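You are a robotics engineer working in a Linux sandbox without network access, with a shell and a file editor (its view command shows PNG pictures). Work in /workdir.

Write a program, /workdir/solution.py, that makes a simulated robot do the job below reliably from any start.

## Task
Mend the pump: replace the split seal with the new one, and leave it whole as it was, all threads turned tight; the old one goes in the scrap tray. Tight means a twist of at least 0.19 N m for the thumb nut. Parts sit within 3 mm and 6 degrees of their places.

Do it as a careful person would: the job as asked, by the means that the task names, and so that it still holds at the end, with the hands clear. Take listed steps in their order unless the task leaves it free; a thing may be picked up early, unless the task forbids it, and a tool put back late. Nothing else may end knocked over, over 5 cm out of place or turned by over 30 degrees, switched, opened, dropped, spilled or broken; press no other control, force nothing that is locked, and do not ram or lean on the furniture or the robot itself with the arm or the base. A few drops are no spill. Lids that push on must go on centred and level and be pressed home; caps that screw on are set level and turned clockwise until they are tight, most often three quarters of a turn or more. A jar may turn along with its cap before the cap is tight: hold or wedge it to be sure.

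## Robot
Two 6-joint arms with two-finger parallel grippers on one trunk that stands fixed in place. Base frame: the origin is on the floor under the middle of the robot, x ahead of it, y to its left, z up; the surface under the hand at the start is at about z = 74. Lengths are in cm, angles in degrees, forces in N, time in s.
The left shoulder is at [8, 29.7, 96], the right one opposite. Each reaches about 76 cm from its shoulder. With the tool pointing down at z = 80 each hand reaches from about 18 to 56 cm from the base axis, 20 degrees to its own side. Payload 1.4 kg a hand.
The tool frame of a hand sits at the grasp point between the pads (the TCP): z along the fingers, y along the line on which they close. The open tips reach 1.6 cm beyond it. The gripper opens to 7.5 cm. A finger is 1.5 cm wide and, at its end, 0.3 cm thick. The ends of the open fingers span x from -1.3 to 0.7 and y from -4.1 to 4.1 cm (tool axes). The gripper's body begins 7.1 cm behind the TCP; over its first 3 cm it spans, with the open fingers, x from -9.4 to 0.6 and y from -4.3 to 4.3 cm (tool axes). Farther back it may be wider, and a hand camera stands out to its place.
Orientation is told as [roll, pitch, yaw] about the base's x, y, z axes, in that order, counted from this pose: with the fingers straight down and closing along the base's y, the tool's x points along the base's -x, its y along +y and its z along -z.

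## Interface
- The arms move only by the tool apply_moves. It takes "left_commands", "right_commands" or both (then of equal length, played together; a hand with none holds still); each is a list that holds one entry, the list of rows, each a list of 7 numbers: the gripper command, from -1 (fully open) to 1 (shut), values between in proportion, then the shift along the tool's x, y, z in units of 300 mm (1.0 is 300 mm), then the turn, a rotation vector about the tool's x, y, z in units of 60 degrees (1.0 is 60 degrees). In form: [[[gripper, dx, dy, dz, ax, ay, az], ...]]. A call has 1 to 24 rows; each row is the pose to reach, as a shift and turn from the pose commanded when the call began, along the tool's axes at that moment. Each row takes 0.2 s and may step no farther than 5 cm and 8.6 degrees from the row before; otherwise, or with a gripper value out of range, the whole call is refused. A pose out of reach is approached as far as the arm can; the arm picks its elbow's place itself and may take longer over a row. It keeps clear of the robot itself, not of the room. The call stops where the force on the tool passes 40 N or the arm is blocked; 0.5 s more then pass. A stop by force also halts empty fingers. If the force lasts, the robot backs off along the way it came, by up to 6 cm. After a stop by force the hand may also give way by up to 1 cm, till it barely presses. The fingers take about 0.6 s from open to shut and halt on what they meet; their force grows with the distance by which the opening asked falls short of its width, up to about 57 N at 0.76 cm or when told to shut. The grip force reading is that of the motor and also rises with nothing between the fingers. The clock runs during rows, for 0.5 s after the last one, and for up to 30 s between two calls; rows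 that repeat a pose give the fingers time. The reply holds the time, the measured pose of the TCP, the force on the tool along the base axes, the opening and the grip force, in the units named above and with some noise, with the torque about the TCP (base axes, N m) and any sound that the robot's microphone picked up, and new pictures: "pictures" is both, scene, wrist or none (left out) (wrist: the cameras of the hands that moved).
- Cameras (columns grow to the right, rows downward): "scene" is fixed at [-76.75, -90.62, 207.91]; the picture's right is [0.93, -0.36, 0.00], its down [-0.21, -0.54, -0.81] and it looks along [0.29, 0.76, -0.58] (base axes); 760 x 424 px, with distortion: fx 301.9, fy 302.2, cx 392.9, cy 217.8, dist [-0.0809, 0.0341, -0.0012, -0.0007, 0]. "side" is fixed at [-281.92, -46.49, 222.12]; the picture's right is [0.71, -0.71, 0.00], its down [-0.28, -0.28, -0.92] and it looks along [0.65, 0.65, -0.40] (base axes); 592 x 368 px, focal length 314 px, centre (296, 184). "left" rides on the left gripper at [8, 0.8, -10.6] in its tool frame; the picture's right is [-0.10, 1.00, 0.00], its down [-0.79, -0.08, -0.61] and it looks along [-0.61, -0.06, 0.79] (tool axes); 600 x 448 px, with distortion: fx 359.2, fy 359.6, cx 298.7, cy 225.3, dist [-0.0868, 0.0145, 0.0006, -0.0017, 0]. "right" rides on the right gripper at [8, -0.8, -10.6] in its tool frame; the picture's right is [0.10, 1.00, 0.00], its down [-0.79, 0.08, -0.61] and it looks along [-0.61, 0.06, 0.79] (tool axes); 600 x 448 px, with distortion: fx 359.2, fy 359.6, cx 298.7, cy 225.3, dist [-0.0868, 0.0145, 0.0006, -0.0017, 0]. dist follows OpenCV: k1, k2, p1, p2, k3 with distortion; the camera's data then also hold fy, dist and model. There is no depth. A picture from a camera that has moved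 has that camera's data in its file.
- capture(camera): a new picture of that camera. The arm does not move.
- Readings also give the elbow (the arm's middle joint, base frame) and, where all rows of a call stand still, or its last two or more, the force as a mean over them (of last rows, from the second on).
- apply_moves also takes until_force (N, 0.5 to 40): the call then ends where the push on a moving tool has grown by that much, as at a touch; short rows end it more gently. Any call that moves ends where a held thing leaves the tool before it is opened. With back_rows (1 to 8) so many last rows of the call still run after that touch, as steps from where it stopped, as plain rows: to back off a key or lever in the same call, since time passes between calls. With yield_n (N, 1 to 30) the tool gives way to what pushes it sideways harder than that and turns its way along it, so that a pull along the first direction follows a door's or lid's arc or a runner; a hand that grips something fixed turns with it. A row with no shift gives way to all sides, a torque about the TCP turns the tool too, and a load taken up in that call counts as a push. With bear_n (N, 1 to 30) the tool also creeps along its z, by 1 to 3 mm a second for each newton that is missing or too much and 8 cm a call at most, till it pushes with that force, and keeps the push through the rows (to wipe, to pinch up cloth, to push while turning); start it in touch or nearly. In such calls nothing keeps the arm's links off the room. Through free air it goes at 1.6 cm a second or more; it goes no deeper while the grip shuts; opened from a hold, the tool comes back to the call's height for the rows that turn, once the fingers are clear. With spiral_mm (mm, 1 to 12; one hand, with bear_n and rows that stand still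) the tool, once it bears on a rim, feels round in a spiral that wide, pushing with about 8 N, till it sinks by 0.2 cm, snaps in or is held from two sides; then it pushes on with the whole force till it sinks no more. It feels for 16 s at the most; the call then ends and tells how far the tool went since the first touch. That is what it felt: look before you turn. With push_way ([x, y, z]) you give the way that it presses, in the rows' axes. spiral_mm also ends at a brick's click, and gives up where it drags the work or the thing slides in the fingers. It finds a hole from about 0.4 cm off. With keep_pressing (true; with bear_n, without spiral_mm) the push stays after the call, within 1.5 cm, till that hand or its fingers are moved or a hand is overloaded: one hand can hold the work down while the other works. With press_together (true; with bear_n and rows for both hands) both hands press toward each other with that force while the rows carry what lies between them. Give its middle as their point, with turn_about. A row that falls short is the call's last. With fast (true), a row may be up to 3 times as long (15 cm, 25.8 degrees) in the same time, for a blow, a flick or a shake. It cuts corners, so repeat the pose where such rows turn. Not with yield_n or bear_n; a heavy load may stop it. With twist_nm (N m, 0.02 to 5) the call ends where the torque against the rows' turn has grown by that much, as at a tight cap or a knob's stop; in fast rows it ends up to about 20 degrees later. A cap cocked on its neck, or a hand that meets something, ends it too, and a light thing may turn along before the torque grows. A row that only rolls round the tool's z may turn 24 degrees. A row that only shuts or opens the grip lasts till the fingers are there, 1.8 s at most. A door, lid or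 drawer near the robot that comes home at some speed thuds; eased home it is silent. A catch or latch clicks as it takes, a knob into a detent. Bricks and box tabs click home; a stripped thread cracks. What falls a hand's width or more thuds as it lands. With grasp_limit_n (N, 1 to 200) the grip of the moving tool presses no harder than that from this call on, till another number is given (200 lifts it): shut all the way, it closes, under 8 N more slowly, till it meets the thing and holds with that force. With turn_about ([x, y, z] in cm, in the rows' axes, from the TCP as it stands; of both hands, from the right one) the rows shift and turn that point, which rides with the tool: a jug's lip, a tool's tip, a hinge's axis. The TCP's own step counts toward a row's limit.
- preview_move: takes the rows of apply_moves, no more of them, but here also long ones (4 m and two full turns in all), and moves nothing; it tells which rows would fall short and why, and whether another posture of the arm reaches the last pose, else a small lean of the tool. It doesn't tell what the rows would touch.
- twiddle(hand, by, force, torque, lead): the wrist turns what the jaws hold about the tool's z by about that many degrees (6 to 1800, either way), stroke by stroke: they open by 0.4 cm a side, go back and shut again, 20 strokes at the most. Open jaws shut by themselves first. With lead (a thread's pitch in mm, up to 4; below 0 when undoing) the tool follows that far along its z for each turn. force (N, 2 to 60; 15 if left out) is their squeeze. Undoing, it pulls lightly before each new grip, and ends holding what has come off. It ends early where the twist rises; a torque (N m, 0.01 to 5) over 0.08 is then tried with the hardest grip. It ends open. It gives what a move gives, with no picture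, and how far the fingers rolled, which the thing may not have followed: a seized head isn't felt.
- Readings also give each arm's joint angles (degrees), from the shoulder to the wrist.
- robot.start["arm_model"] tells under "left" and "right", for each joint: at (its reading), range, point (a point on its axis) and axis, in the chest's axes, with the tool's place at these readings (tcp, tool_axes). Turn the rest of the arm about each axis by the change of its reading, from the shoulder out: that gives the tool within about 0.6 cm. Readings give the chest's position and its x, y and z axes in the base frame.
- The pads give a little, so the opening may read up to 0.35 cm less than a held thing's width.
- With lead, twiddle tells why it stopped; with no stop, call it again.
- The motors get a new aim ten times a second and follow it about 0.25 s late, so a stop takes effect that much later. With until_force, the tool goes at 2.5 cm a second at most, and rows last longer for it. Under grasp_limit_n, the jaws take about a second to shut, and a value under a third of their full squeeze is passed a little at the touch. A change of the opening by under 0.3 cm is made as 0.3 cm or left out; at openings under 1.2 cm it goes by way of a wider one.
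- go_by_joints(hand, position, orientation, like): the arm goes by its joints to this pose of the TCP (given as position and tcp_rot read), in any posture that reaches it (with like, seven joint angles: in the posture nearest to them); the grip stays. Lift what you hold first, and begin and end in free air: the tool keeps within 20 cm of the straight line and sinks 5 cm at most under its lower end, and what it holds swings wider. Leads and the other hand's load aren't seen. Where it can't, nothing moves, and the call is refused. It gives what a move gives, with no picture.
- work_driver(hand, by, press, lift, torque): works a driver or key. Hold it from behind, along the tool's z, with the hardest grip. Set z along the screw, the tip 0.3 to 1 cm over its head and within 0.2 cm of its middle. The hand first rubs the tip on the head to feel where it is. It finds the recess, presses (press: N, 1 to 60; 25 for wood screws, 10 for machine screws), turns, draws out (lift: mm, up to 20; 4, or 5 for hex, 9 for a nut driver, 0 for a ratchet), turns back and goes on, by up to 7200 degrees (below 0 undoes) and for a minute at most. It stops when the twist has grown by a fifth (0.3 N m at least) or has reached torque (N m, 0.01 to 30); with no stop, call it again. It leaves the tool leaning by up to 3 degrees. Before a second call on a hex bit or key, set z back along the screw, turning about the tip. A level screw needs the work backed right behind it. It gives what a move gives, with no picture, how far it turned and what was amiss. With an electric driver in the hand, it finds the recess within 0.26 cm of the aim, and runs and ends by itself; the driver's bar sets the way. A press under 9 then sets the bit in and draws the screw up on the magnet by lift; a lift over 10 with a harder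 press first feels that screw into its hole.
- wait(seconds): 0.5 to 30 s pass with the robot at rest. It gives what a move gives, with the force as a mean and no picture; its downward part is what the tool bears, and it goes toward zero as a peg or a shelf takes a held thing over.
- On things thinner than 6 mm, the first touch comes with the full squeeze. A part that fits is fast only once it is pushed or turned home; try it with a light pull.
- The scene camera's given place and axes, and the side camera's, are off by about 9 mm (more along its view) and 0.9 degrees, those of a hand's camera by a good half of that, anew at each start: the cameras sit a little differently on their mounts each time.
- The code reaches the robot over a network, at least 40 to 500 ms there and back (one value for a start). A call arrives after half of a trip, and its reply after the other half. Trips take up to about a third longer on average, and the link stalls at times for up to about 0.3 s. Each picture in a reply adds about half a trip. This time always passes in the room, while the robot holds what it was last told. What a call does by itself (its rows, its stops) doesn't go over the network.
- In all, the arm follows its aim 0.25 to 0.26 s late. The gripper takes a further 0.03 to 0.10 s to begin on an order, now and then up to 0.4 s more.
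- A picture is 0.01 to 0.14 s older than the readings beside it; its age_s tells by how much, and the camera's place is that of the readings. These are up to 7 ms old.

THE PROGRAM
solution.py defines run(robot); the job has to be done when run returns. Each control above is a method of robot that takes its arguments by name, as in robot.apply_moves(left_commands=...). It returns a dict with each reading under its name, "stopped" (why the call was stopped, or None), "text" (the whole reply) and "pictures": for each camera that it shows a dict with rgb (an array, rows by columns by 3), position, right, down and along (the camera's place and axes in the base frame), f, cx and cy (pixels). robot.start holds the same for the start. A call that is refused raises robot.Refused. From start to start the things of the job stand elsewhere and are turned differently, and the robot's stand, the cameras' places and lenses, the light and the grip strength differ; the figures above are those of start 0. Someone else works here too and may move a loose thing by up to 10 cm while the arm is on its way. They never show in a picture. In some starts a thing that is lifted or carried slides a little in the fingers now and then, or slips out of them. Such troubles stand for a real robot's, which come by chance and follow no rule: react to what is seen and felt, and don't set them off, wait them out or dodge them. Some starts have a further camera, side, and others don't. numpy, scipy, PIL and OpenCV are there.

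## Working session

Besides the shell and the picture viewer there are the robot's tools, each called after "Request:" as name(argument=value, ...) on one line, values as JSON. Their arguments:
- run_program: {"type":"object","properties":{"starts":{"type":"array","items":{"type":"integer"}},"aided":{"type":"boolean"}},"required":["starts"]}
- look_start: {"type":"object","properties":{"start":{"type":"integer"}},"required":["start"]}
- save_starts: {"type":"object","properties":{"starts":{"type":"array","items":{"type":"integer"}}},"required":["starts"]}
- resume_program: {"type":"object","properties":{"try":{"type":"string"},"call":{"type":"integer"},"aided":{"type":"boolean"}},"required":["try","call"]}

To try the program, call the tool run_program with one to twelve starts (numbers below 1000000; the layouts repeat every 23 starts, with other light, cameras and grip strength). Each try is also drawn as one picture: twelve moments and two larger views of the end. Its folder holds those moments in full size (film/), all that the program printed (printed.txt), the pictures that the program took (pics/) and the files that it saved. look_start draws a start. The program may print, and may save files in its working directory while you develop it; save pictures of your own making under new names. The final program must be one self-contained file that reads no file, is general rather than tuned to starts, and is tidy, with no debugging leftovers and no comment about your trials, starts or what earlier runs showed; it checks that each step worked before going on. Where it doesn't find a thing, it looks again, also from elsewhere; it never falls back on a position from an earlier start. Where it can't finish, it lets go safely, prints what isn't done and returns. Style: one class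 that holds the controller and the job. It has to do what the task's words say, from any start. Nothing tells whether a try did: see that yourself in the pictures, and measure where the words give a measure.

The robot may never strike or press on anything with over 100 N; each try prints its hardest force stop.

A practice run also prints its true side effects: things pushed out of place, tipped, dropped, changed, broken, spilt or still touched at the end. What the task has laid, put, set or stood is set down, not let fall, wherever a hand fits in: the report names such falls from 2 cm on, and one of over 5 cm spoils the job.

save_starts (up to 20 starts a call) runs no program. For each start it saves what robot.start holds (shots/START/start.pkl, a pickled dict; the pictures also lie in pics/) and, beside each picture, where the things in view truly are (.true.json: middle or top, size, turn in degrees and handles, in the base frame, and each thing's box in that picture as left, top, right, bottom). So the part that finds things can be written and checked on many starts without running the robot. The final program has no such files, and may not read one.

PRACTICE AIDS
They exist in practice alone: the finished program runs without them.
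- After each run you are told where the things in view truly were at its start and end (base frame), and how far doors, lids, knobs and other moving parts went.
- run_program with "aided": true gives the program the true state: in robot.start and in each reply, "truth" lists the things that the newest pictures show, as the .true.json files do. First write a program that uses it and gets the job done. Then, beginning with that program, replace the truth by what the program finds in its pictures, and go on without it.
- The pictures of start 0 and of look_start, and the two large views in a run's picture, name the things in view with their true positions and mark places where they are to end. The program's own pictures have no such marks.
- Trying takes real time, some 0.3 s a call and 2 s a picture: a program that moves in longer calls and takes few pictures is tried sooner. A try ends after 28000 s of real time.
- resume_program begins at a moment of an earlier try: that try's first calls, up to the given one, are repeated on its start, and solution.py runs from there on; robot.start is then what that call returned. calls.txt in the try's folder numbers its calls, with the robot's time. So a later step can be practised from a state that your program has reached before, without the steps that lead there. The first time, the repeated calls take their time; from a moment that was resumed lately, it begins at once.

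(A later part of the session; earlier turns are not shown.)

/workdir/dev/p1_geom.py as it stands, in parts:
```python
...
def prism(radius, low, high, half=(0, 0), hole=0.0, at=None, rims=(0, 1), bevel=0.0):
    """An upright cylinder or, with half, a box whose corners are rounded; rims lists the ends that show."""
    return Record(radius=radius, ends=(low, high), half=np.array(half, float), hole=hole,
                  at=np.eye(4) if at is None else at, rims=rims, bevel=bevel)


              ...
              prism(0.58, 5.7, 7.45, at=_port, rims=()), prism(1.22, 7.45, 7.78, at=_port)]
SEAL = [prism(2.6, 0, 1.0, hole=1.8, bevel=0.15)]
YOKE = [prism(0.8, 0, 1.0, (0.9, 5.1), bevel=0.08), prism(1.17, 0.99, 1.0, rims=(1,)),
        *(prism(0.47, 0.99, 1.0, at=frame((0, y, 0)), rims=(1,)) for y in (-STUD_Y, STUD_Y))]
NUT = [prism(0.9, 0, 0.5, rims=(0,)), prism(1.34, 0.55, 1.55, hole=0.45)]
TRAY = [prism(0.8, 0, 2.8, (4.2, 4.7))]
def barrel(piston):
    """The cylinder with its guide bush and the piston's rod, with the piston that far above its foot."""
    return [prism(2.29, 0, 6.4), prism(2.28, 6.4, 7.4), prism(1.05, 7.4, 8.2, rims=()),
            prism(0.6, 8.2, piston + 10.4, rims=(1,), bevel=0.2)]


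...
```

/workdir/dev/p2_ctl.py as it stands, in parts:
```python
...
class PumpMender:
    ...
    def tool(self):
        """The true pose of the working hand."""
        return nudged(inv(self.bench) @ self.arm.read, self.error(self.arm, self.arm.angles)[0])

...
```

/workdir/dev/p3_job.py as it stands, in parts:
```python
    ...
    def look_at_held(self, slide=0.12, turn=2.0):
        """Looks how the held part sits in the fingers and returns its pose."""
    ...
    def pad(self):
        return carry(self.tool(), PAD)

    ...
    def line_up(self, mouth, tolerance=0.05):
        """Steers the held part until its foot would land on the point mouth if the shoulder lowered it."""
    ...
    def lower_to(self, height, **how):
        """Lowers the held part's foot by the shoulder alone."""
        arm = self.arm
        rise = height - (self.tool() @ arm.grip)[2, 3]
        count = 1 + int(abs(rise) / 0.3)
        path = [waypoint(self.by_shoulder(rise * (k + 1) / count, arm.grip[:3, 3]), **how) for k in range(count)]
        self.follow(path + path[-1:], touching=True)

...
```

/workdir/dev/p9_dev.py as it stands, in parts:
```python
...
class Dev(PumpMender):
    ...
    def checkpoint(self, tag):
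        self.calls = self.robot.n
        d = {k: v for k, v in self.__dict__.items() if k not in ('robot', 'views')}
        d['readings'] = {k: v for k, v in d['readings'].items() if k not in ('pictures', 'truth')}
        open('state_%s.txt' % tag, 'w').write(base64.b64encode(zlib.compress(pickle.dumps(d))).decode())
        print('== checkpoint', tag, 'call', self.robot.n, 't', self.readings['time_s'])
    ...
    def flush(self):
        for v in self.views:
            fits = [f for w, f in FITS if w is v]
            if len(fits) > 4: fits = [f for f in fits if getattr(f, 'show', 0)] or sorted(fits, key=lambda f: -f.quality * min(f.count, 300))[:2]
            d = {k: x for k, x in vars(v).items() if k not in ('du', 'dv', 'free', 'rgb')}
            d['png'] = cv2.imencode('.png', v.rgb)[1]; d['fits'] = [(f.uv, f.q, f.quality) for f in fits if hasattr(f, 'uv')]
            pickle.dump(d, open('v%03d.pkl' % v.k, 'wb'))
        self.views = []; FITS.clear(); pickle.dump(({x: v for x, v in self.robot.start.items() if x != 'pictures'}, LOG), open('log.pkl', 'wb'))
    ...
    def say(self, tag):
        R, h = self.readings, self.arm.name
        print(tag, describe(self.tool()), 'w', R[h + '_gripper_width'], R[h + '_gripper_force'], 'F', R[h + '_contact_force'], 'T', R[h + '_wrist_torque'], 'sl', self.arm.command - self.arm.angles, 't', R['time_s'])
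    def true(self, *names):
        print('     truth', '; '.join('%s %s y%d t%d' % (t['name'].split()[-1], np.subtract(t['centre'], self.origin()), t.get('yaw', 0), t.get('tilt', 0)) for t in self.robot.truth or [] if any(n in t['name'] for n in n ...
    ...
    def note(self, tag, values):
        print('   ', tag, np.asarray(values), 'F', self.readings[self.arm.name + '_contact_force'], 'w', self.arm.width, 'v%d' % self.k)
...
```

```bash
cd /workdir; cat dev/p3_job.py; cat dev/p9_dev.py; cat dev/mk.sh
```

```text
    def fit_part(self, view, part, pose, prior):
        """Fits a part near pose; the fit gets the pose found."""
        others = BLOCK + self.shapes('pump', 'board', but=part)
        others = placed(others + (self.held_shape(self.tool()) if part is not self.arm.held else []), inv(pose))
        fit = fit_edges(view, lambda eye: seen_edges(self.shape_of(part), eye, others),
                        lambda step: inv(view.pose) @ nudged(pose, step), prior)
        fit.pose = nudged(pose, fit.step)
        return fit

    def look_at_held(self, slide=0.12, turn=2.0):
        """Looks how the held part sits in the fingers and returns its pose."""
        view, arm = self.look(), self.arm
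        tool = self.tool()
        fit = self.fit_part(view, arm.held, tool @ arm.grip, spread(slide, slide, slide, turn, turn, turn))
        if fit.quality > 0.3:
            arm.grip = inv(tool) @ fit.pose
        return tool @ arm.grip

    def locate(self, part, view, doubt):
        """Looks for a part on the board, about doubt from where it was."""
        fit = self.fit_part(view, part, part.pose, spread(doubt, doubt, min(doubt, 0.4), 0.7, 0.7, 10 * doubt))
        if fit.quality > 0.4 and fit.count > 25:
            part.pose = fit.pose
            return True
        return False

    def spot_colour(self, part, view):
        """Looks for a part by its colour."""
        top, fits = part.shape[0].ends[1], []
        for patch in sorted(blobs(view, part.colour), key=len)[-4:]:
            points = on_level(view, patch, top / 2)
            centre = (points.min(0) + points.max(0)) / 2 * (1, 1, 0)
            if abs(centre[0]) < 22 and abs(centre[1]) < 38:
                fits.append(self.fit_part(view, part, frame(centre), spread(0.8, 0.8, 0.5, 1, 1, 5)))
        best = max((fit for fit in fits if fit.count > 60), key=lambda fit: fit.quality, default=None)
        if best and best.quality > 0.45:
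            part.pose, part.place = best.pose, 'board'
            return True
        return False

    # ------------------------------------------------------------ taking and putting

    def pad(self):
        return carry(self.tool(), PAD)

    def heading(self):
        ahead = -self.tool()[:3, 0]
        return np.degrees(np.arctan2(ahead[1], ahead[0]))

    def park(self, name):
        """Lifts a hand and draws it back to its own side."""
        self.arm, side = self.arms[name], 1 if name == 'left' else -1
        here = self.tool()
        self.move(raised(here, max(0, CRUISE - self.pad()[2])),
                  inv(self.bench) @ frame((27, 37 * side, 99), attitude(0, 10)), pace=4.5)

    def travel(self, goal, **how):
        """Goes to a pose near the board, over whatever stands in the way."""
        here, arm = self.tool(), self.arm
        points = hand_points(max(arm.width, how.get('opening', 0)))
        if arm.held:
            points = np.vstack([points, carry(arm.grip, np.vstack(
                [carry(solid.at, contour(solid.radius, solid.ends[0], solid.half)[::3, :3]) for solid in arm.held.shape]))])
        step = gap(goal, here)
        shares = np.linspace(0, 1, 3 + int(norm(step[:2]) + norm(step[3:]) / 4))[1:-1]
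        obstacles = BLOCK + self.shapes('pump', 'board')
        top = max(here[2, 3], goal[2, 3])
        for height in [None, *np.arange(top, top + 20, 1.5)]:
            start, end = (here, goal) if height is None else (raised(pose, height - pose[2, 3]) for pose in (here, goal))
            swept = np.vstack([carry(nudged(start, share * gap(end, start)), points) for share in shares])
            if min(clearance(swept, solid) for solid in obstacles) > 1.5:
                break
        return self.move(*([] if height is None else [start, end]), goal, pace=4, **how)

    def approach_for(self, part, opening, yaws):
        """The heading from which the hand best gets at a part on the board, or None."""
        obstacles, scored = BLOCK + self.shapes('pump', 'board', but=part), []
        for order, yaw in enumerate(yaws):
            goal = self.grasp_for(part, yaw)
            if self.reaches(goal) and self.reaches(raised(goal, 4)):
                points = carry(goal, hand_points(opening))
                room = min(*(clearance(points, solid) for solid in obstacles),
                           (BOARD_DEPTH - points[:, 0] + 0.7 * points[:, 2]).min())
                scored.append((min(room, 2.0) - 0.01 * order, yaw))
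        room, yaw = max(scored, default=(0, None))
        return yaw if room > 0.1 else None

    def grasp_for(self, part, yaw, height=0.0):
        """The pose that takes a part. A seal is held a little behind the pads, so that it fits between the studs."""
        ahead = rot((0, 0, yaw))[:, 0] * (0.3 if part.shape is SEAL else 0)
        return grasp_at(part.pose[:3, 3] + ahead + (0, 0, part.pad + height), yaw, 20 if self.arm.name == 'left' else 30)

    def grip(self, part, force=30, opening=None):
        """Shuts the jaws on a part and checks its width. A seal is soft: the jaws go only to a given opening."""
        arm = self.arm
        opening = opening or (SEAL_HOLD if part.shape is SEAL else max(0, part.width - 1.5))
        self.follow([waypoint(arm.angles, opening)] * 7, touching=True, grasp_limit_n=force)
        self.note('grip', [arm.width, self.readings[arm.name + '_gripper_force']])
        if abs(arm.width - part.width) > 0.4:
            self.set_jaws(min(OPEN, part.width + 1.5))
            raise Setback(f'the {part.name} was not gripped')
        if part is not self.yoke:
            part.pose = frame(part.pose[:3, 3], rot((0, 0, self.heading())))
        arm.held, arm.grip, part.place = part, inv(self.tool()) @ part.pose, 'hand'
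        arm.grip[1, 3] *= part is self.barrel

    def release(self, place, opening):
        arm, part = self.arm, self.arm.held
        part.pose, part.place, arm.held = self.tool() @ arm.grip, place, None
        eased = self.by_shoulder(0.05)
        self.follow([waypoint(eased)] * 2 + [waypoint(eased, opening)] * 3, touching=True)

    def pick(self, part, yaws, force=30):
        """Takes a part from the board."""
        opening = min(OPEN, part.width + 2.2)
        yaw = self.approach_for(part, opening, yaws)
        if yaw is None:
            raise Setback(f'the {part.name} cannot be reached')
        for height, doubt in ((4.5, 0.6), (1.8, 0.25), (0, 0.15)):
            if part is self.yoke:
                yaw += (gap(part.pose, np.eye(4))[5] - yaw) % 180 - 90
            goal = self.grasp_for(part, yaw, height)
            if height > 4:
                self.travel(goal, opening=opening)
            else:
                self.move(goal, pace=1.2, touching=not height)
            if not self.locate(part, self.look(), doubt):
                raise Setback(f'the {part.name} is not where it was')
        self.grip(part, force)

    def put(self, spot, yaw, level=0.0, place='board'):
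        """Sets the held part down."""
        arm, part = self.arm, self.arm.held
        foot = np.array([*spot, level])
        self.travel(self.upright(foot + (0, 0, 3), yaw))
        self.move(self.upright(foot + (0, 0, 0.7), yaw), pace=1.2)
        for depth in (0.4, 0.9, 1.4):
            goal = self.upright(foot - (0, 0, depth), yaw)
            self.move(goal, pace=0.5, touching=True)
            if self.tool()[2, 3] > goal[2, 3] + 0.25:
                break
        self.release(place, min(OPEN, part.width + 1.6))
        self.move(raised(self.tool(), 4), pace=2)

    def upright(self, foot, yaw):
        """The tool pose that holds the part upright with its foot at a point, with the hand heading yaw."""
        grip = self.arm.grip
        axes = attitude(yaw, 20)
        axis = axes @ grip[:3, 2]
        lean = np.cross(axis, (0, 0, 1))
        axes = rot(np.degrees(lean * np.arctan2(norm(lean), axis[2]) / (norm(lean) + 1e-9))) @ axes
        if self.arm.held is self.yoke:
            axes = frame(axes=rot((0, 0, (yaw - gap(frame(axes=axes) @ grip, np.eye(4))[5]) % 180 - 90)))[:3, :3] @ axes
        return frame(foot - axes @ grip[:3, 3], axes)

    def reach_onto(self, point, yaw, tilt, opening, heights):
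        """Lowers the open hand to a point of the pump, looking on the way."""
        for height in heights:
            goal = grasp_at(np.add(point, (0, 0, height)), yaw, tilt)
            if height == heights[0]:
                self.travel(goal, opening=opening)
            else:
                self.move(goal, pace=1.2, touching=not height)
            self.look()

    # ------------------------------------------------------------ fitting

    def line_up(self, mouth, tolerance=0.05):
        """Steers the held part until its foot would land on the point mouth if the shoulder lowered it."""
        arm = self.arm
        for _ in range(6):
            pose = self.look_at_held()
            arc = self.flow(arm.grip[:3, 3])[:3, 1]
            miss = (mouth - pose[:3, 3] - arc / arc[2] * (mouth[2] - pose[2, 3]))[:2]
            turn = (90 - gap(pose, np.eye(4))[5]) % 180 - 90 if arm.held is self.yoke else 0.0
            self.note('line', np.r_[miss, turn, pose[2, 3] - mouth[2], pose[:2, 2] * 57.3])
            if norm(miss) + 0.06 * abs(turn) < tolerance:
                return
            self.follow([waypoint(self.by_wrist(miss, turn, arm.grip[:3, 3]))] * 2, touching=True)

    def lower_to(self, height, **how):
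        """Lowers the held part's foot by the shoulder alone."""
        arm = self.arm
        rise = height - (self.tool() @ arm.grip)[2, 3]
        count = 1 + int(abs(rise) / 0.3)
        path = [waypoint(self.by_shoulder(rise * (k + 1) / count, arm.grip[:3, 3]), **how) for k in range(count)]
        self.follow(path + path[-1:], touching=True)

    def note(self, tag, values):
        pass

    # ------------------------------------------------------------ nuts

    def swing(self, centre):
        """The headings between which the hand can turn about an upright axis."""
        ends = []
        for side in (-10, 10):
            yaw = -20
            while abs(yaw + 20) < 100 and self.reaches(grasp_at(centre + (0, 0, 1.5), yaw + side, 20)):
                yaw += side
            ends.append(yaw)
        return ends

    def arc(self, centre, start, end, pace, **how):
        """Waypoints that turn the hand about an upright axis, by pace degrees a row."""
        path, angles = [], ELBOW_UP
        for yaw in np.linspace(start, end, 1 + int(np.ceil(abs(end - start) / pace)))[1:]:
            angles = self.aim(grasp_at(centre, yaw, 20), angles)
            path.append(waypoint(angles, **how))
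        return path

    def stroke(self, centre, start, end, force, push, **options):
        """Opens the jaws, goes round the nut at centre to the heading start, grips it and turns it to end."""
        path = [waypoint(self.arm.angles), waypoint(self.arm.angles, 3.8), *self.arc(centre, self.heading(), start, 23)]
        path += [path[-1], waypoint(path[-1].angles, 1.8), *self.arc(centre, start, end, 20, push=(0, 0, push))]
        return self.follow(path, touching=True, fast=True, grasp_limit_n=force, **options)

    def unscrew(self, nut):
        arm, centre = self.arm, carry(nut.seat, (0, 0, nut.pad))
        low, high = self.swing(centre)
        self.travel(grasp_at(centre + (0, 0, 3), high, 20), opening=3.8)
        for yaw in (high, (low + high) / 2, low):
            self.move(grasp_at(centre + (0, 0, 3), yaw, 20))
            self.look()
        self.move(grasp_at(centre, low + 5, 20), pace=1)
        self.look()
        for count in range(1, 30):
            rise = min(THREAD, PITCH * (count - 1) * (high - low) / 360)
            self.stroke(centre + (0, 0, rise), low, high, 25, 3 if rise < THREAD else 4)
            lift = self.pad()[2] - centre[2] - rise
            self.note('stroke', np.r_[count * (high - low), lift, arm.width])
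            if lift > 0.45 or count % 3 == 0 or rise == THREAD:
                nut.place = None
                guess = raised(nut.seat, rise + max(0, lift))
                fit = self.fit_part(self.look(), nut, guess, spread(0.1, 0.1, 0.35, 1.5, 1.5, 1))
                self.note('nut', np.r_[fit.pose[:3, 3], fit.quality])
                nut.pose, nut.place = fit.pose, 'pump'
                if fit.pose[2, 3] > nut.seat[2, 3] + THREAD + 0.35:
                    break
        else:
            raise Setback(f'the {nut.name} does not come off')
        arm.held, arm.grip, nut.place = nut, inv(self.tool()) @ frame(nut.pose[:3, 3]), 'hand'
        self.move(raised(self.tool(), 2.5), pace=1.2, touching=True)

    # ------------------------------------------------------------ the other parts

    def take_yoke(self):
        self.reach_onto(carry(self.yoke.seat, (0, 0, self.yoke.pad)), -90, 20, 5.2, (5, 2, 0))
        self.grip(self.yoke, 30)
        start = self.tool()
        self.move(raised(start, 2.8), pace=0.5, touching=True)
        self.move(raised(start, 5.5), pace=1.2, touching=True)

    def take_barrel(self):
        part = self.barrel
        self.reach_onto(carry(part.seat, (0, 0, part.pad)), 0, 20, 3.4, (4, 1.8, 0))
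        self.grip(part, 40)
        start = self.tool()
        part.shape, self.arm.grip = barrel(HANGING), inv(start) @ raised(part.seat, 0.8 - HANGING)
        self.move(raised(start, HANGING + 1.8), pace=0.7, touching=True)

    def take_old_seal(self):
        """The studs let the fingers reach only the seal's top edge, so it is first drawn part way up."""
        part = self.old_seal
        self.reach_onto(SEAL_GRIP, -90, SEAL_TILT, 6.4, (12, 5, 1.5, 0))
        self.note('depth', self.pad())
        self.grip(part, 40, 4.5)
        start = self.tool()
        for height in np.arange(1, 6, 0.5):
            self.move(raised(start, height), pace=0.35, touching=True)
            pose = self.look_at_held()
            self.note('seal', np.r_[pose[:3, 3], self.readings['left_gripper_force']])
            if pose[2, 3] > part.seat[2, 3] + 0.6:
                break
        self.follow([waypoint(self.by_shoulder(-0.05))] * 2, touching=True)
        self.release('pump', 6.2)
        part.pose = frame((0, 0, part.pose[2, 3]))
        self.look()
        self.move(self.grasp_for(part, -90), pace=0.5, touching=True)
        self.look()
        self.note('depth', self.pad())
        self.grip(part, 30, 4.6)
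        start = self.tool()
        for height in np.arange(2, 8, 1.0):
            self.move(raised(start, height), pace=0.35, touching=True)
            pose = self.look_at_held()
            self.note('seal', np.r_[pose[:3, 3], self.readings['left_gripper_force']])
            if pose[2, 3] > SPIGOT_TOP + 0.3:
                break
        self.move(self.upright((0, 0, 9), -90), self.upright((0, 0, STUD_TOP + 1.3), -90), pace=2.5)

    def fit_new_seal(self):
        part = self.new_seal
        self.travel(self.upright((0, 0, STUD_TOP + 1.5), -90))
        self.look_at_held()
        self.move(self.upright((0, 0, 9), -90), pace=2)
        self.look_at_held()
        self.engage(SPIGOT_TOP, -90, 0.25)
        for push in (4, 8, 12, 16):
            self.follow([waypoint(self.aim(self.upright((0, 0, 4.0), -90), self.arm.angles), push=(0, 0, -push))] * 3, touching=True)
            pose = self.look_at_held()
            self.note('press %d' % push, gap(pose, np.eye(4)))
            if pose[2, 3] < 4.2:
                break
        self.release('pump', 6.2)
        part.pose = frame((0, 0, part.pose[2, 3]))
        top = np.array([*SEAL_GRIP[:2], 1.75])
        self.move(grasp_at(top + (0, 0, part.pose[2, 3] + 0.8), -90, SEAL_TILT), pace=1)
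        self.set_jaws(4.1)
        self.look()
        for push in (0, 5, 10, 15):
            goal = self.aim(grasp_at(top + (0, 0, 3.2), -90, SEAL_TILT), self.arm.angles)
            self.follow([waypoint(goal, push=(0, 0, -push))] * 3, touching=True)
            part.place = None
            fit = self.fit_part(self.look(), part, part.pose, spread(0.08, 0.08, 0.3, 2, 2, 1))
            part.pose, part.place = fit.pose, 'pump'
            self.note('tips %d' % push, np.r_[self.pad(), gap(fit.pose, np.eye(4))])
        self.move(grasp_at(top + (0, 0, 5), -90, 20), pace=1, touching=True)
        self.look()
        self.move(grasp_at((0, -0.4, 16.5), -90, 20))


# ======================= development only =======================
import pickle, os, sys, base64, zlib, time
np.set_printoptions(precision=2, suppress=True, linewidth=200)
_fit_edges = fit_edges
FITS = []; LOG = []
def fit_edges(view, edges_from, place, prior, **kw):
    f = _fit_edges(view, edges_from, place, prior, **kw)
    pose = place(f.step); E = edges_from(inv(pose)[:3, 3]) if f.count else []
    if len(E):
        E = E[sample(view.free, project(view, carry(pose, E[None, :, :3])))[0] > .99]
    if len(E):
        uv, n = project_edges(view, pose, E); f.uv = uv; f.q = match_edges(view, uv, n, 1.)[2]
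    FITS.append((view, f))
    return f
def describe(T):
    r = Rotation.from_matrix(T[:3, :3] @ np.diag([-1., 1, -1])).as_euler('xyz', degrees=True)
    return '%s yaw %.1f tilt %.1f roll %.1f' % (T[:3, 3], r[2], -r[1], r[0])
class Proxy:
    def __init__(s, robot): s.r = robot; s.n = 0; s.start = robot.start; s.Refused = robot.Refused; s.truth = robot.start.get('truth')
    def __getattr__(s, k):
        f = getattr(s.r, k)
        def g(*a, **kw):
            s.n += 1; r = f(*a, **kw); s.truth = r.get('truth', s.truth)
            LOG.append((k, kw, {x: v for x, v in r.items() if x not in ('pictures', 'truth', 'text')}))
            if r.get('stopped'): print('   [call %d stopped: %s]' % (s.n, r['stopped']))
            extra = [l for l in r.get('text', '').split('\n') if not l.startswith(('left_', 'right_', 'time_s', 'chest', 'taken', 'left joints allow', 'right joints allow', 'stops so far', 'stopped in'))]
            if extra: print('   [call %d] %s' % (s.n, ' | '.join(extra)))
            return r
        return g
class Dev(PumpMender):
    VERBOSE = True
    def __init__(self, robot):
        robot = Proxy(robot); self.k = 0; self.views = []
        if 'arm_model' in robot.start and not globals().get('STATE'):
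            super().__init__(robot)
        else:
            self.__dict__.update(pickle.loads(zlib.decompress(base64.b64decode(STATE))))
            self.robot = robot; robot.n = self.calls
            self.old_seal.shape = self.new_seal.shape = SEAL
            if 'left_position' in robot.start: self.readings = robot.start
    def checkpoint(self, tag):
        self.calls = self.robot.n
        d = {k: v for k, v in self.__dict__.items() if k not in ('robot', 'views')}
        d['readings'] = {k: v for k, v in d['readings'].items() if k not in ('pictures', 'truth')}
        open('state_%s.txt' % tag, 'w').write(base64.b64encode(zlib.compress(pickle.dumps(d))).decode())
        print('== checkpoint', tag, 'call', self.robot.n, 't', self.readings['time_s'])
    def snapshot(self):
        self.flush(); v = super().snapshot(); self.k += 1; v.k = self.k; self.views.append(v)
        v.meta = dict(read=self.arm.read, angles=self.arm.angles, width=self.arm.width, call=self.robot.n, arm=self.arm.name, travel=self.arm.travel)
        return v
    def flush(self):
        for v in self.views:
            fits = [f for w, f in FITS if w is v]
            if len(fits) > 4: fits = [f for f in fits if getattr(f, 'show', 0)] or sorted(fits, key=lambda f: -f.quality * min(f.count, 300))[:2]
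            d = {k: x for k, x in vars(v).items() if k not in ('du', 'dv', 'free', 'rgb')}
            d['png'] = cv2.imencode('.png', v.rgb)[1]; d['fits'] = [(f.uv, f.q, f.quality) for f in fits if hasattr(f, 'uv')]
            pickle.dump(d, open('v%03d.pkl' % v.k, 'wb'))
        self.views = []; FITS.clear(); pickle.dump(({x: v for x, v in self.robot.start.items() if x != 'pictures'}, LOG), open('log.pkl', 'wb'))
    def register(self, view):
        before = self.tool(); view.meta.update(tool0=before, cov0=self.error(self.arm, self.arm.angles)[1], mount=self.arm.mount, bench=self.bench, pump=self.pump_shape(), held=self.held_shape(np.eye(4)))
        ok = super().register(view); f = FITS[-1][1]; f.show = 1
        if self.VERBOSE: print('  v%d reg %s q %.2f n %d step %s sd %s' % (view.k, ok, f.quality, f.count, f.step, np.sqrt(f.cov.diagonal())))
        return ok
    def say(self, tag):
        R, h = self.readings, self.arm.name
        print(tag, describe(self.tool()), 'w', R[h + '_gripper_width'], R[h + '_gripper_force'], 'F', R[h + '_contact_force'], 'T', R[h + '_wrist_torque'], 'sl', self.arm.command - self.arm.angles, 't', R['time_s'])
    def true(self, *names):
        print('     truth', '; '.join('%s %s y%d t%d' % (t['name'].split()[-1], np.subtract(t['centre'], self.origin()), t.get('yaw', 0), t.get('tilt', 0)) for t in self.robot.truth or [] if any(n in t['name'] for n in names) and 'centre' in t))
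    def origin(self):
        for t in self.robot.truth or []:
            if t['name'] == 'valve block': self.org = np.array([*t['centre'][:2], 74.8])
        return getattr(self, 'org', np.zeros(3))
    def note(self, tag, values):
        print('   ', tag, np.asarray(values), 'F', self.readings[self.arm.name + '_contact_force'], 'w', self.arm.width, 'v%d' % self.k)
    def fit_part(self, view, part, pose, prior):
        f = super().fit_part(view, part, pose, prior); f.show = 1
        if self.PARTS: print('  v%d %s q %.2f n %d at %s step %s' % (view.k, part.name, f.quality, f.count, f.pose[:3, 3], f.step))
        return f
    PARTS = True
#!/bin/bash
# mk.sh experiment.py [state file]
cd /workdir
{ cat dev/p1_geom.py dev/p2_ctl.py; [ -f dev/p3_job.py ] && cat dev/p3_job.py; cat dev/p9_dev.py; [ -n "$2" ] && echo "STATE = '$(cat $2)'"; cat $1; } > solution.py
python3 -m py_compile solution.py
```

```bash
cd /workdir; for f in e13 e14 e16; do echo "--- $f"; cat dev/$f.py; done; cat dev/show.py dev/off.py; cat runs/019_start0/printed.txt | tail -60
```

```text
--- e13
def run(robot):
    d = Dev(robot); d.VERBOSE = False
    try:
        d.park('right'); d.arm = d.arms['left']
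        d.find_pump(); print(d.bench[:3, 3], gap(d.bench, np.eye(4))[5])
        d.move(grasp_at((-7, 0, 18), 0, 20), opening=3.8); d.look()
        for nut, spot in zip(d.nuts, ((-9, 27), (-9, 21))):
            d.unscrew(nut); d.true('nut'); d.put(spot, 0); d.locate(nut, d.look(), .3); d.true('nut')
        d.checkpoint('nuts')
        d.take_yoke(); print(d.look_at_held()[:3, 3]); d.true('yoke', 'block', 'bush'); d.put((1, 17), -90); d.locate(d.yoke, d.look(), .3); d.true('yoke')
        d.checkpoint('yoke')
        d.take_barrel(); print(gap(d.look_at_held(.4, 2), np.eye(4))); d.true('cyl', 'piston', 'bush', 'block')
        d.move(d.upright((0, 0, 6.6), 0), d.upright((-8, 0, 6.6), 0), d.upright((-8, 13, 2), 0)); d.look_at_held()
        d.move(d.upright((-8, 13, .6), 0), pace=1); d.look_at_held(); d.true('cyl', 'piston')
        d.move(d.upright((-8, 13, -HANGING - .4), 0), pace=.6, touching=True); d.say('down')
        d.arm.grip = d.arm.grip @ frame((0, 0, HANGING)); d.barrel.shape = barrel(0); d.barrel.pad = 8.9
        d.release('board', 3.4); d.move(raised(d.tool(), 4)); d.locate(d.barrel, d.look(), .3); d.true('cyl', 'piston')
        d.checkpoint('barrel')
        d.take_old_seal(); d.true('split', 'block')
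        d.move(grasp_at((0, -.65, 16.5), -90, SEAL_TILT)); v = d.look()
        print(d.spot_colour(d.new_seal, v), d.spot_colour(d.tray, v)); d.true('seal', 'tray')
        d.put((-10, -11), -30); d.locate(d.old_seal, d.look(), .3); d.true('seal')
        d.checkpoint('seal')
    finally:
        d.flush()
--- e14
def run(robot):
    d = Dev(robot); d.VERBOSE = False; d.PARTS = False
    try:
        d.take_old_seal(); d.true('split', 'block'); v = d.look(); d.PARTS = True
        print(d.spot_colour(d.new_seal, v), d.spot_colour(d.tray, v)); d.true('seal', 'tray')
        d.put((-10, -11), -30); d.locate(d.old_seal, d.look(), .3); d.true('seal')
        d.checkpoint('seal')
        d.pick(d.new_seal, sorted(range(-120, 61, 15), key=lambda y: abs(y + 50)), 20); d.say('picked')
        d.move(raised(d.tool(), 3), pace=1.5); d.look_at_held(); d.true('new')
        d.checkpoint('newheld'); d.PARTS = False
        d.fit_new_seal(); d.true('new', 'block')
        d.checkpoint('newon')
    finally:
        d.flush()
--- e16
def run(robot):
    d = Dev(robot); d.VERBOSE = False; d.PARTS = True; arm = d.arm
    try:
        d.pick(d.new_seal, sorted(range(-120, 61, 15), key=lambda y: abs(y + 50)), 30); d.say('picked'); print(arm.grip[:3, 3])
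        d.look_at_held(.2); print(arm.grip[:3, 3]); d.true('new')
        d.move(raised(d.tool(), 3), pace=1.5); d.look_at_held(); d.true('new'); print(arm.grip[:3, 3])
        d.travel(d.upright((0, 0, STUD_TOP + 1.5), -90)); d.look_at_held(); d.true('new'); print(arm.grip[:3, 3])
        d.move(d.upright((0, 0, 9), -90), pace=2); d.look_at_held(); d.true('new'); print(arm.grip[:3, 3])
        d.move(d.upright((0, 0, 5.7), -90), pace=1); d.PARTS = False
        d.checkpoint('over')
        for off in ((0, 0), (0, -.1), (0, .1), (.15, 0), (0, -.2), (0, .2)):
            print('offset', off)
            d.line_up(np.array([*off, 5.0]))
            for z in (4.8, 4.5):
                d.lower_to(z); p = d.look_at_held(.1, 6); d.note('down', np.r_[p[:3, 3], p[:2, 2] * 57.3]); d.true('new')
            d.lower_to(5.9)
            p = d.look_at_held(.1, 6)
            if p[2, 3] < 5.4: d.lower_to(6.5)
    finally:
        d.flush()
import sys,pickle,numpy as np,cv2,glob
# show.py run cols scale crop(u0,u1,v0,v1|all) ids... ; rotated upright
run,cols,sc,crop=sys.argv[1],int(sys.argv[2]),float(sys.argv[3]),sys.argv[4]
ids=[]
for a in sys.argv[5:]:
    ids+=list(range(int(a.split('-')[0]),int(a.split('-')[1])+1)) if '-' in a else [int(a)]
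u0,u1,v0,v1=(0,600,0,448) if crop=='all' else map(int,crop.split(','))
ims=[]
for k in ids:
    try: d=pickle.load(open(f'runs/{run}/v{k:03d}.pkl','rb'))
    except FileNotFoundError: continue
    im=cv2.resize(np.ascontiguousarray(cv2.imdecode(d['png'],1)[v0:v1,u0:u1,::-1]),None,fx=sc,fy=sc,interpolation=cv2.INTER_CUBIC if sc>1 else cv2.INTER_AREA)
    import os
    for uv,q,Q in ([] if os.environ.get('RAW') else d['fits']):
        for p,a in zip(uv,q):
            x,y=((p-(u0,v0)+.5)*sc-.5).round().astype(int)
            if 0<=x<im.shape[1] and 0<=y<im.shape[0]: im[y:y+1+(sc>1.5),x:x+1+(sc>1.5)]=(0,255,0) if a>.3 else (0,0,255)
    im=np.ascontiguousarray(im[::-1,::-1]);cv2.putText(im,str(k),(3,14),0,.5,(0,255,255),1);ims.append(im)
while len(ims)%cols: ims.append(ims[0]*0)
cv2.imwrite('pics/s.png',np.vstack([np.hstack(ims[i:i+cols]) for i in range(0,len(ims),cols)]))
import sys,pickle,zlib,base64,glob
exec(open('/workdir/dev/p1_geom.py').read()); exec(open('/workdir/dev/p2_ctl.py').read()+open('/workdir/dev/p3_job.py').read())
np.set_printoptions(precision=2,suppress=True,linewidth=200)
def load(run,k):
    d=pickle.load(open(f'/workdir/runs/{run}/v{k:03d}.pkl','rb'))
    v=make_view(dict(rgb=cv2.imdecode(d['png'],1),f=d['focal'][0],fy=d['focal'][1],cx=d['centre'][0],cy=d['centre'][1],dist=d['dist']))
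    v.meta=d['meta']; v.pose=d.get('pose'); v.k=k
    if 'mount' in v.meta: mask_hand(v,v.meta['mount'],v.meta['width']); v.tool=v.pose@inv(v.meta['mount'])
    return v
[0.51 0.01 1.77]
== checkpoint over call 154 t 305.5
offset (0, 0)
    line [ 0.26  0.07  0.    0.67  0.02 -0.7 ] F [1.6, -1.0, 1.2] w 4.87 v55
    line [-0.05  0.07  0.    0.66 -0.41 -0.8 ] F [1.8, -1.8, -0.1] w 4.87 v56
    line [ 0.02  0.07  0.    0.57 -0.55 -1.3 ] F [3.1, -0.9, -0.5] w 4.87 v57
    line [ 0.04 -0.    0.    0.4  -0.82 -1.8 ] F [3.0, 0.2, -0.2] w 4.87 v58
    down [ 0.06 -0.07  5.29 -0.76 -1.77] F [-1.3, 0.3, 1.4] w 4.87 v59
     truth seal [0.1 0.1 5.6] y72 t2
    down [-0.06 -0.05  4.97 -0.34 -1.61] F [-0.7, 2.1, 3.2] w 4.87 v60
     truth seal [0.  0.1 5.3] y72 t1
offset (0, -0.1)
    line [ 0.08 -0.05  0.    0.77 -1.24 -1.46] F [6.0, -1.1, -2.2] w 4.87 v62
    line [-0.16  0.17  0.    0.75 -1.32 -0.82] F [2.3, -1.0, -0.4] w 4.87 v63
    line [-0.01  0.    0.    0.67 -1.23 -1.65] F [-3.0, 0.8, 0.5] w 4.87 v64
    down [-0.01 -0.14  5.01  0.19 -5.14] F [-2.3, 2.0, 0.7] w 4.87 v65
     truth seal [0.1 0.  5.3] y72 t2
    down [-0.01 -0.17  5.01  0.28 -5.15] F [0.7, 0.6, 2.6] w 4.87 v66
     truth seal [0.1 0.  5.3] y72 t2
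offset (0, 0.1)
    line [ 0.02  0.3   0.    0.98 -1.36 -4.82] F [2.0, 0.2, -1.0] w 4.87 v68
    line [ 0.12  0.    0.    0.75 -1.29 -5.83] F [2.6, 0.2, -1.1] w 4.87 v69
    line [-0.12  0.05  0.    0.74 -1.93 -5.97] F [5.1, -1.2, 0.6] w 4.87 v70
    line [ 0.15  0.07  0.    0.66 -1.4  -6.39] F [2.4, 0.1, -0.2] w 4.87 v71
    line [-0.07  0.05  0.    0.69 -1.8  -6.45] F [6.0, -1.8, -0.7] w 4.87 v72
    line [ 0.01  0.03  0.    0.57 -1.78 -6.66] F [0.6, 0.0, -1.4] w 4.87 v73
    down [-0.08  0.06  5.02 -1.61 -0.96] F [-1.7, 0.9, -0.1] w 4.87 v74
     truth seal [0.  0.2 5.3] y71 t3
    down [-0.07  0.05  5.02 -1.89 -1.21] F [0.1, -0.3, 3.8] w 4.87 v75
     truth seal [0.  0.2 5.3] y71 t3
offset (0.15, 0)
    line [ 0.32 -0.01  0.    0.62 -3.38 -0.72] F [-1.0, 0.5, -1.9] w 4.87 v77
    line [ 0.05 -0.02  0.    0.58 -3.84 -0.84] F [-0.4, 0.3, 0.1] w 4.87 v78
    line [-0.01  0.08  0.    0.6  -3.63 -0.6 ] F [0.9, 0.1, -0.2] w 4.87 v79
    line [ 0.06 -0.09  0.    0.5  -3.65 -1.21] F [2.7, -1.2, -0.4] w 4.87 v80
    line [ 0.    0.09  0.    0.44 -3.8  -0.85] F [2.5, -0.2, -0.8] w 4.87 v81
    line [ 0.03  0.04  0.    0.39 -3.8  -1.85] F [4.2, -1.0, 0.3] w 4.87 v82
    down [ 0.21  0.01  5.18 -1.2  -3.13] F [-1.3, 1.4, 1.0] w 4.87 v83
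     truth seal [0.3 0.1 5.5] y72 t1
    down [ 0.01  0.06  4.85  2.01 -0.53] F [-3.6, 0.8, 1.6] w 4.87 v84
     truth seal [0.1 0.1 5.3] y72 t3
offset (0, -0.2)
    line [ 0.02 -0.13  0.    0.62 -0.59 -3.54] F [2.2, 0.0, -1.4] w 4.87 v86
    line [-0.05  0.07  0.    0.58 -0.81 -3.31] F [1.1, 0.2, -0.1] w 4.87 v87
    line [ 0.03 -0.05  0.    0.49 -0.64 -3.74] F [2.1, -1.1, 0.0] w 4.87 v88
    line [-0.    0.1   0.    0.46 -1.02 -3.52] F [0.2, -0.3, -0.6] w 4.87 v89
    line [ 0.   -0.08  0.    0.42 -0.95 -4.2 ] F [-0.1, -0.4, 0.0] w 4.87 v90
    line [-0.03  0.05  0.    0.44 -1.07 -3.95] F [-0.2, 1.1, -0.6] w 4.87 v91
    down [ 0.06 -0.06  4.99 -0.42 -5.31] F [-1.0, 0.1, 1.2] w 4.87 v92
     truth seal [0.1 0.  5.4] y73 t2
    down [ 0.01 -0.03  4.94  0.11 -2.67] F [-1.4, 0.3, 1.6] w 4.87 v93
     truth seal [0.1 0.  5.3] y73 t3
offset (0, 0.2)
    line [-0.    0.26  0.    0.43 -1.85 -2.75] F [2.2, -0.9, -2.7] w 4.87 v95
    line [-0.04  0.06  0.    0.39 -2.15 -3.83] F [1.1, -1.3, -0.9] w 4.87 v96
    line [ 0.    0.02  0.    0.37 -2.13 -4.05] F [2.8, -1.0, -0.2] w 4.87 v97
    down [ 0.04  0.1   5.11 -1.01 -0.08] F [-1.6, 1.0, 2.1] w 4.87 v98
     truth seal [0.1 0.2 5.4] y72 t1
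    down [-0.02  0.07  5.05 -0.8  -0.08] F [-1.0, 0.8, 3.2] w 4.87 v99
     truth seal [0.  0.1 5.3] y72 t1
```

View /workdir/start0/pics/000_left.png

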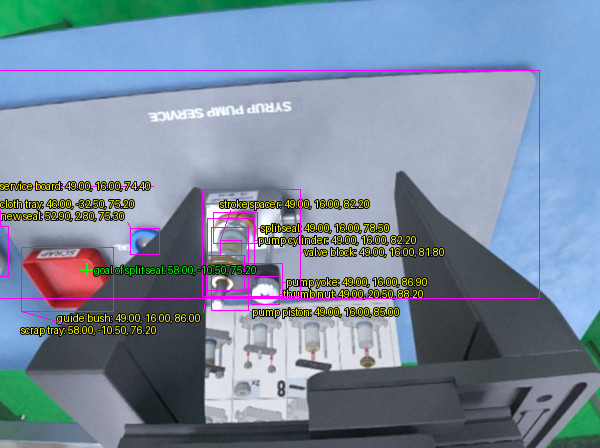

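```bash
cd /workdir; cat shots/0/pics/*left.true.json | head -c 5000; ls shots/0/pics
```

```text
{"time_s": 0.0, "things": [{"name": "new seal", "centre": [52.9, 2.8, 75.3], "size": [5.2, 5.2, 1.0], "yaw": 132.0, "tilt": 0, "foot_top_z": [74.8, 75.8], "box": [130, 228, 159, 254]}, {"name": "pump cylinder", "centre": [49.0, 16.0, 82.2], "size": [4.6, 4.6, 6.4], "yaw": -90.0, "tilt": 0, "foot_top_z": [79.0, 85.4], "box": [207, 218, 254, 265]}, {"name": "pump piston", "centre": [49.0, 16.0, 85.0], "size": [3.5, 3.5, 10.4], "yaw": -90.0, "tilt": 0, "foot_top_z": [79.8, 90.2], "box": [211, 227, 248, 310]}, {"name": "stroke spacer", "centre": [49.0, 16.0, 82.2], "size": [2.2, 2.2, 1.6], "yaw": -90.0, "tilt": 0, "foot_top_z": [81.4, 83.0], "box": [220, 240, 241, 255]}, {"name": "guide bush", "centre": [49.0, 16.0, 86.0], "size": [4.6, 4.6, 2.4], "yaw": -90.0, "tilt": 0, "foot_top_z": [84.8, 87.2], "box": [207, 255, 244, 290]}, {"name": "pump yoke", "centre": [49.0, 16.0, 86.9], "size": [11.8, 3.4, 1.0], "yaw": -90.0, "tilt": 0, "foot_top_z": [86.4, 87.4], "box": [206, 263, 282, 297]}, {"name": "thumb nut", "centre": [49.0, 20.5, 88.2], "size": [2.7, 2.7, 1.6], "yaw": -90.0, "tilt": 0, "foot_top_z": [87.4, 89.0], "box": [251, 276, 279, 304]}, {"name": "split seal", "centre": [49.0, 16.0, 78.5], "size": [5.2, 5.2, 1.0], "yaw": -90.0, "tilt": 0, "foot_top_z": [78.0, 79.0], "box": [213, 212, 257, 243]}, {"name": "scrap tray", "top": [58.0, -10.5, 75.2], "size": [9.6, 8.6], "yaw": -90.0}, {"name": "orange cloth", "centre": [44.4, -32.3, 76.5], "corners": [[44.2, -42.6, 74.9], [53.1, -28.5, 74.7], [38.3, -24.0, 74.5], [33.2, -31.7, 76.9]], "top_z": 80.4, "own_corners": [[53.0, -29.8, 74.5], [51.2, -36.8, 74.5], [47.8, -36.5, 75.0], [38.3, -24.0, 74.5]], "lies_open": 0.26}, {"name":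 "cloth tray", "centre": [46.0, -32.5, 75.2], "size": [22.0, 21.0, 2.5], "yaw": -90.0, "tilt": 0, "foot_top_z": [74.0, 76.5], "box": [-16, 226, 8, 276]}, {"name": "scrap tray", "centre": [58.0, -10.5, 76.2], "size": [11.0, 10.0, 2.8], "yaw": -90.0, "tilt": 0, "foot_top_z": [74.8, 77.6], "box": [21, 247, 113, 311]}, {"name": "valve block", "centre": [49.0, 16.0, 81.8], "size": [15.6, 7.2, 14.0], "yaw": -90.0, "tilt": 0, "foot_top_z": [74.8, 88.8], "box": [202, 189, 300, 296]}, {"name": "service board", "centre": [49.0, 16.0, 74.4], "size": [68.0, 32.0, 0.8], "yaw": -90.0, "tilt": 0, "foot_top_z": [74.0, 74.8], "box": [-16, 70, 539, 298]}]}000_left.json
000_left.png
000_left.true.json
000_right.json
000_right.png
000_right.true.json
000_scene.json
000_scene.png
000_scene.true.json
000_side.json
000_side.png
000_side.true.json
```

```bash
cd /workdir; python3 - <<'E'
import re
p='dev/p1_geom.py'; s=open(p).read()
s=s.replace("hole=1.8, bevel=0.15)]","hole=1.8, bevel=0.1)]")
s=s.replace("prism(1.17, 0.99, 1.0, rims=(1,))","prism(1.15, 0.99, 1.0, rims=(1,))").replace("prism(0.47, 0.99","prism(0.43, 0.99")
s=s.replace("NUT = [prism(0.9, 0, 0.5, rims=(0,)), prism(1.34, 0.55, 1.55, hole=0.45)]","NUT = [prism(0.9, 0, 0.5, rims=(0,)), prism(1.35, 0.5, 1.6, bevel=0.1), prism(0.41, 1.59, 1.6, rims=(1,))]")
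open(p,'w').write(s)
p='dev/p9_dev.py'; s=open(p).read()
s=s.replace("            self.old_seal.shape = self.new_seal.shape = SEAL\n","""            self.old_seal.shape = self.new_seal.shape = SEAL
            self.yoke.shape, self.tray.shape = YOKE, TRAY
            for nut in self.nuts: nut.shape = NUT
            self.barrel.shape = barrel(self.barrel.shape[3].ends[1] - 10.4)
""")
open(p,'w').write(s)
E
cat > dev/e17.py <<'E'
def run(robot):
    d = Dev(robot); d.VERBOSE = True; d.PARTS = True; arm = d.arm; part = d.new_seal
    try:
        d.line_up(np.array([0, 0, 5.0]), .1); d.VERBOSE = False
        for z in (4.7, 4.4):
            d.lower_to(z); p = d.look_at_held(.1, 6); d.note('down', np.r_[p[:3, 3], p[:2, 2] * 57.3]); d.true('new')
        for push in (3, 6, 9, 12, 15):
            d.lower_to((d.tool() @ arm.grip)[2, 3] - .3, push=(0, 0, -push)); d.say('push %d' % push)
            p = d.look_at_held(.1, 6); d.note('down', np.r_[p[:3, 3], p[:2, 2] * 57.3, d.pad()]); d.true('new', 'block')
            if p[2, 3] < 4.0: break
        d.checkpoint('pressed')
    finally:
        d.flush()
E
dev/mk.sh dev/e17.py runs/019_start0/state_over.txt
```

```text
(no output)
```

Request:
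resume_program(try="019_start0", call=154, aided=true)

```text
start 0: the program ran to its end; ended at 317 s after 19 calls; force stops 0; side effects: pmp seal is still touched; pmp block is still touched; picture: runs/020_start0/film.png
truly, at the start (base frame, cm): new seal middle [52.9, 2.8, 75.3], turned 132.0 degrees; pump cylinder middle [49.0, 16.0, 82.2], turned -90.0 degrees; pump piston middle [49.0, 16.0, 85.0], turned -90.0 degrees; stroke spacer middle [49.0, 16.0, 82.2], turned -90.0 degrees; guide bush middle [49.0, 16.0, 86.0], turned -90.0 degrees; pump yoke middle [49.0, 16.0, 86.9], turned -90.0 degrees; thumb nut middle [49.0, 20.5, 88.2], turned -90.0 degrees; split seal middle [49.0, 16.0, 78.5], turned -90.0 degrees; scrap tray top [58.0, -10.5, 75.2], turned -90.0 degrees; orange cloth middle [44.4, -32.3, 76.5], its own corners [[53.0, -29.8, 74.5], [51.2, -36.8, 74.5], [47.8, -36.5, 75.0], [38.3, -24.0, 74.5]], 26% lying open; cloth tray middle [46.0, -32.5, 75.2], turned -90.0 degrees; scrap tray middle [58.0, -10.5, 76.2], turned -90.0 degrees; valve block middle [49.0, 16.0, 81.8], turned -90.0 degrees; service board middle [49.0, 16.0, 74.4], turned -90.0 degrees
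truly, at the end (base frame, cm): new seal middle [48.7, 16.3, 79.7], turned 74.0 degrees; pump cylinder middle [40.7, 29.0, 78.0], turned -90.0 degrees; guide bush middle [40.8, 29.0, 81.8], turned -90.0 degrees; pump yoke middle [49.8, 32.9, 75.3], turned -90.0 degrees; split seal middle [39.0, 5.7, 75.3], turned -30.0 degrees; scrap tray top [58.0, -10.5, 75.2], turned -90.0 degrees; valve block middle [48.7, 16.1, 81.8], turned -90.0 degrees; service board middle [49.0, 16.0, 74.4], turned -90.0 degrees; pump leaflet middle [76.4, 16.3, 87.3], turned -90.0 degrees; scrap tray middle [58.0, -10.5, 76.2], turned -90.0 degrees; orange cloth middle [44.4, -32.3, 76.5], its own corners [[53.0, -29.8, 74.5], [51.2, -36.8, 74.5], [47.8, -36.5, 75.0], [38.3, -24.0, 74.5]], 26% lying open; pink mailer front wall middle [45.0, 23.7, 50.1], turned to 0.0 degrees (shut 90.0, open 0.0); cloth tray middle [46.0, -32.5, 75.2], turned -90.0 degrees
truly, parts that move: pink mailer front wall turns from 90 (shut) to 0 (open) degrees: 0 at the start, 0 to 0 on the way, 0 at the end
1  0.03  0.03]
    line [ 0.03 -0.06  0.    0.54 -0.63  0.16] F [1.6, -0.3, -1.0] w 4.87 v57
  v58 new seal q 0.68 n 102 at [-0.06  0.06  4.98] step [ 0.   -0.    0.06 -1.14 -0.46 -0.43]
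    down [-0.06  0.06  4.98 -0.39  1.01] F [-1.5, 2.0, 0.3] w 4.87 v58
     truth seal [0.  0.2 5.3] y72 t2
  v59 new seal q 0.69 n 100 at [-0.05  0.07  4.99] step [-0.    0.01  0.01  0.07 -0.11 -0.67]
    down [-0.05  0.07  4.99 -0.49  0.92] F [1.5, 1.1, 3.4] w 4.87 v59
     truth seal [0.  0.2 5.3] y72 t2
push 3 [0.01 0.34 6.54] yaw -90.5 tilt 20.0 roll 0.5 w 4.87 2.3 F [0.5, -0.3, 4.2] T [-0.01, 0.0, 0.0] sl [0.23 2.01 1.13 1.2  0.81 0.51] t 312.2
  v60 new seal q 0.67 n 103 at [-0.06  0.15  4.96] step [ 0.    0.01  0.06 -0.92 -0.23  0.12]
    down [-0.06  0.15  4.96 -0.7   1.64 -0.08 -0.2   5.78] F [0.5, -0.3, 4.2] w 4.87 v60
     truth seal [0.  0.2 5.3] y72 t3; block [0. 0. 7.] y-90 t0
push 6 [-0.01  0.45  6.19] yaw -90.7 tilt 19.6 roll 0.6 w 4.93 4.1 F [1.9, -1.0, 5.6] T [-0.03, 0.06, 0.02] sl [0.23 2.72 1.4  2.02 1.   0.72] t 313.4
  v61 new seal q 0.72 n 83 at [-0.05  0.1   4.78] step [-0.   -0.19  0.17 -2.07 -1.77 -1.61]
    down [-0.05  0.1   4.78 -2.45  3.43 -0.08 -0.06  5.43] F [1.9, -1.0, 5.6] w 4.93 v61
     truth seal [0.  0.2 5.2] y72 t6; block [0. 0. 7.] y-90 t0
push 9 [-0.02  0.53  5.62] yaw -90.7 tilt 19.2 roll 0.4 w 5.04 11.2 F [1.8, 0.6, 9.4] T [-0.33, 0.28, -0.01] sl [0.14 3.29 2.01 2.56 1.22 0.45] t 314.6
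  v62 new seal q 0.73 n 81 at [-0.08  0.08  4.43] step [-0.02 -0.1   0.18 -4.65  1.73 -0.34]
    down [-0.08  0.08  4.43 -0.68  7.69 -0.09  0.    4.9 ] F [1.8, 0.6, 9.4] w 5.04 v62
     truth seal [0.  0.2 4.9] y74 t8; block [0. 0. 7.] y-90 t0
push 12 [0.04 0.46 5.6 ] yaw -90.7 tilt 19.2 roll 0.6 w 5.07 12.5 F [1.3, 0.1, 15.4] T [-0.27, 0.08, -0.04] sl [0.12 4.73 2.79 2.44 1.75 0.33] t 315.8
  v63 new seal q 0.71 n 85 at [-0.06  0.06  4.37] step [0.   0.03 0.02 0.09 0.   0.05]
    down [-0.06  0.06  4.37 -0.87  7.62 -0.07 -0.04  4.82] F [1.3, 0.1, 15.4] w 5.07 v63
     truth seal [0.  0.2 4.9] y74 t8; block [0. 0. 7.] y-90 t0
push 15 [0.   0.49 5.53] yaw -90.6 tilt 19.1 roll 0.6 w 5.07 12.5 F [3.0, 0.5, 18.4] T [-0.47, -0.02, -0.06] sl [0.16 5.66 3.34 2.62 1.97 0.46] t 317.0
  v64 new seal q 0.72 n 84 at [-0.08  0.05  4.34] step [0.   0.01 0.01 0.1  0.05 0.01]
    down [-0.08  0.05  4.34 -0.79  7.43 -0.09 -0.06  4.77] F [3.0, 0.5, 18.4] w 5.07 v64
     truth seal [0.  0.2 4.9] y74 t9; block [0. 0. 7.] y-90 t0
== checkpoint pressed call 173 t 317.0
```

```bash
cd /workdir; head -20 runs/020_start0/printed.txt; RAW=1 python3 dev/show.py 020_start0 3 2 180,420,110,330 57 59 61 62 63 64
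```

```text
  v55 reg True q 0.52 n 232 step [ 0.1  -0.02  0.11  0.15  0.23  0.1 ] sd [0.01 0.03 0.03 0.23 0.08 0.1 ]
  v55 new seal q 0.72 n 102 at [-0.03 -0.09  5.7 ] step [ 0.    0.03  0.03 -1.65 -0.26  0.09]
    line [0.27 0.02 0.   0.7  0.05 1.3 ] F [1.4, -0.9, 1.3] w 4.87 v55
  v56 reg True q 0.58 n 243 step [ 0.06 -0.01 -0.04  0.05 -0.06  0.12] sd [0.01 0.04 0.03 0.21 0.07 0.08]
  v56 new seal q 0.75 n 99 at [ 0.32 -0.18  5.71] step [0.   0.01 0.01 0.   0.11 0.04]
    line [-0.08  0.11  0.    0.71 -0.9   0.86] F [4.9, -0.8, -0.8] w 4.87 v56
  v57 reg True q 0.52 n 240 step [ 0.02 -0.   -0.   -0.03 -0.01  0.08] sd [0.01 0.03 0.03 0.22 0.07 0.09]
  v57 new seal q 0.72 n 101 at [0.15 0.01 5.54] step [-0.   -0.01 -0.01  0.01  0.03  0.03]
    line [ 0.03 -0.06  0.    0.54 -0.63  0.16] F [1.6, -0.3, -1.0] w 4.87 v57
  v58 new seal q 0.68 n 102 at [-0.06  0.06  4.98] step [ 0.   -0.    0.06 -1.14 -0.46 -0.43]
    down [-0.06  0.06  4.98 -0.39  1.01] F [-1.5, 2.0, 0.3] w 4.87 v58
     truth seal [0.  0.2 5.3] y72 t2
  v59 new seal q 0.69 n 100 at [-0.05  0.07  4.99] step [-0.    0.01  0.01  0.07 -0.11 -0.67]
    down [-0.05  0.07  4.99 -0.49  0.92] F [1.5, 1.1, 3.4] w 4.87 v59
     truth seal [0.  0.2 5.3] y72 t2
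push 3 [0.01 0.34 6.54] yaw -90.5 tilt 20.0 roll 0.5 w 4.87 2.3 F [0.5, -0.3, 4.2] T [-0.01, 0.0, 0.0] sl [0.23 2.01 1.13 1.2  0.81 0.51] t 312.2
  v60 new seal q 0.67 n 103 at [-0.06  0.15  4.96] step [ 0.    0.01  0.06 -0.92 -0.23  0.12]
    down [-0.06  0.15  4.96 -0.7   1.64 -0.08 -0.2   5.78] F [0.5, -0.3, 4.2] w 4.87 v60
     truth seal [0.  0.2 5.3] y72 t3; block [0. 0. 7.] y-90 t0
push 6 [-0.01  0.45  6.19] yaw -90.7 tilt 19.6 roll 0.6 w 4.93 4.1 F [1.9, -1.0, 5.6] T [-0.03, 0.06, 0.02] sl [0.23 2.72 1.4  2.02 1.   0.72] t 313.4
```

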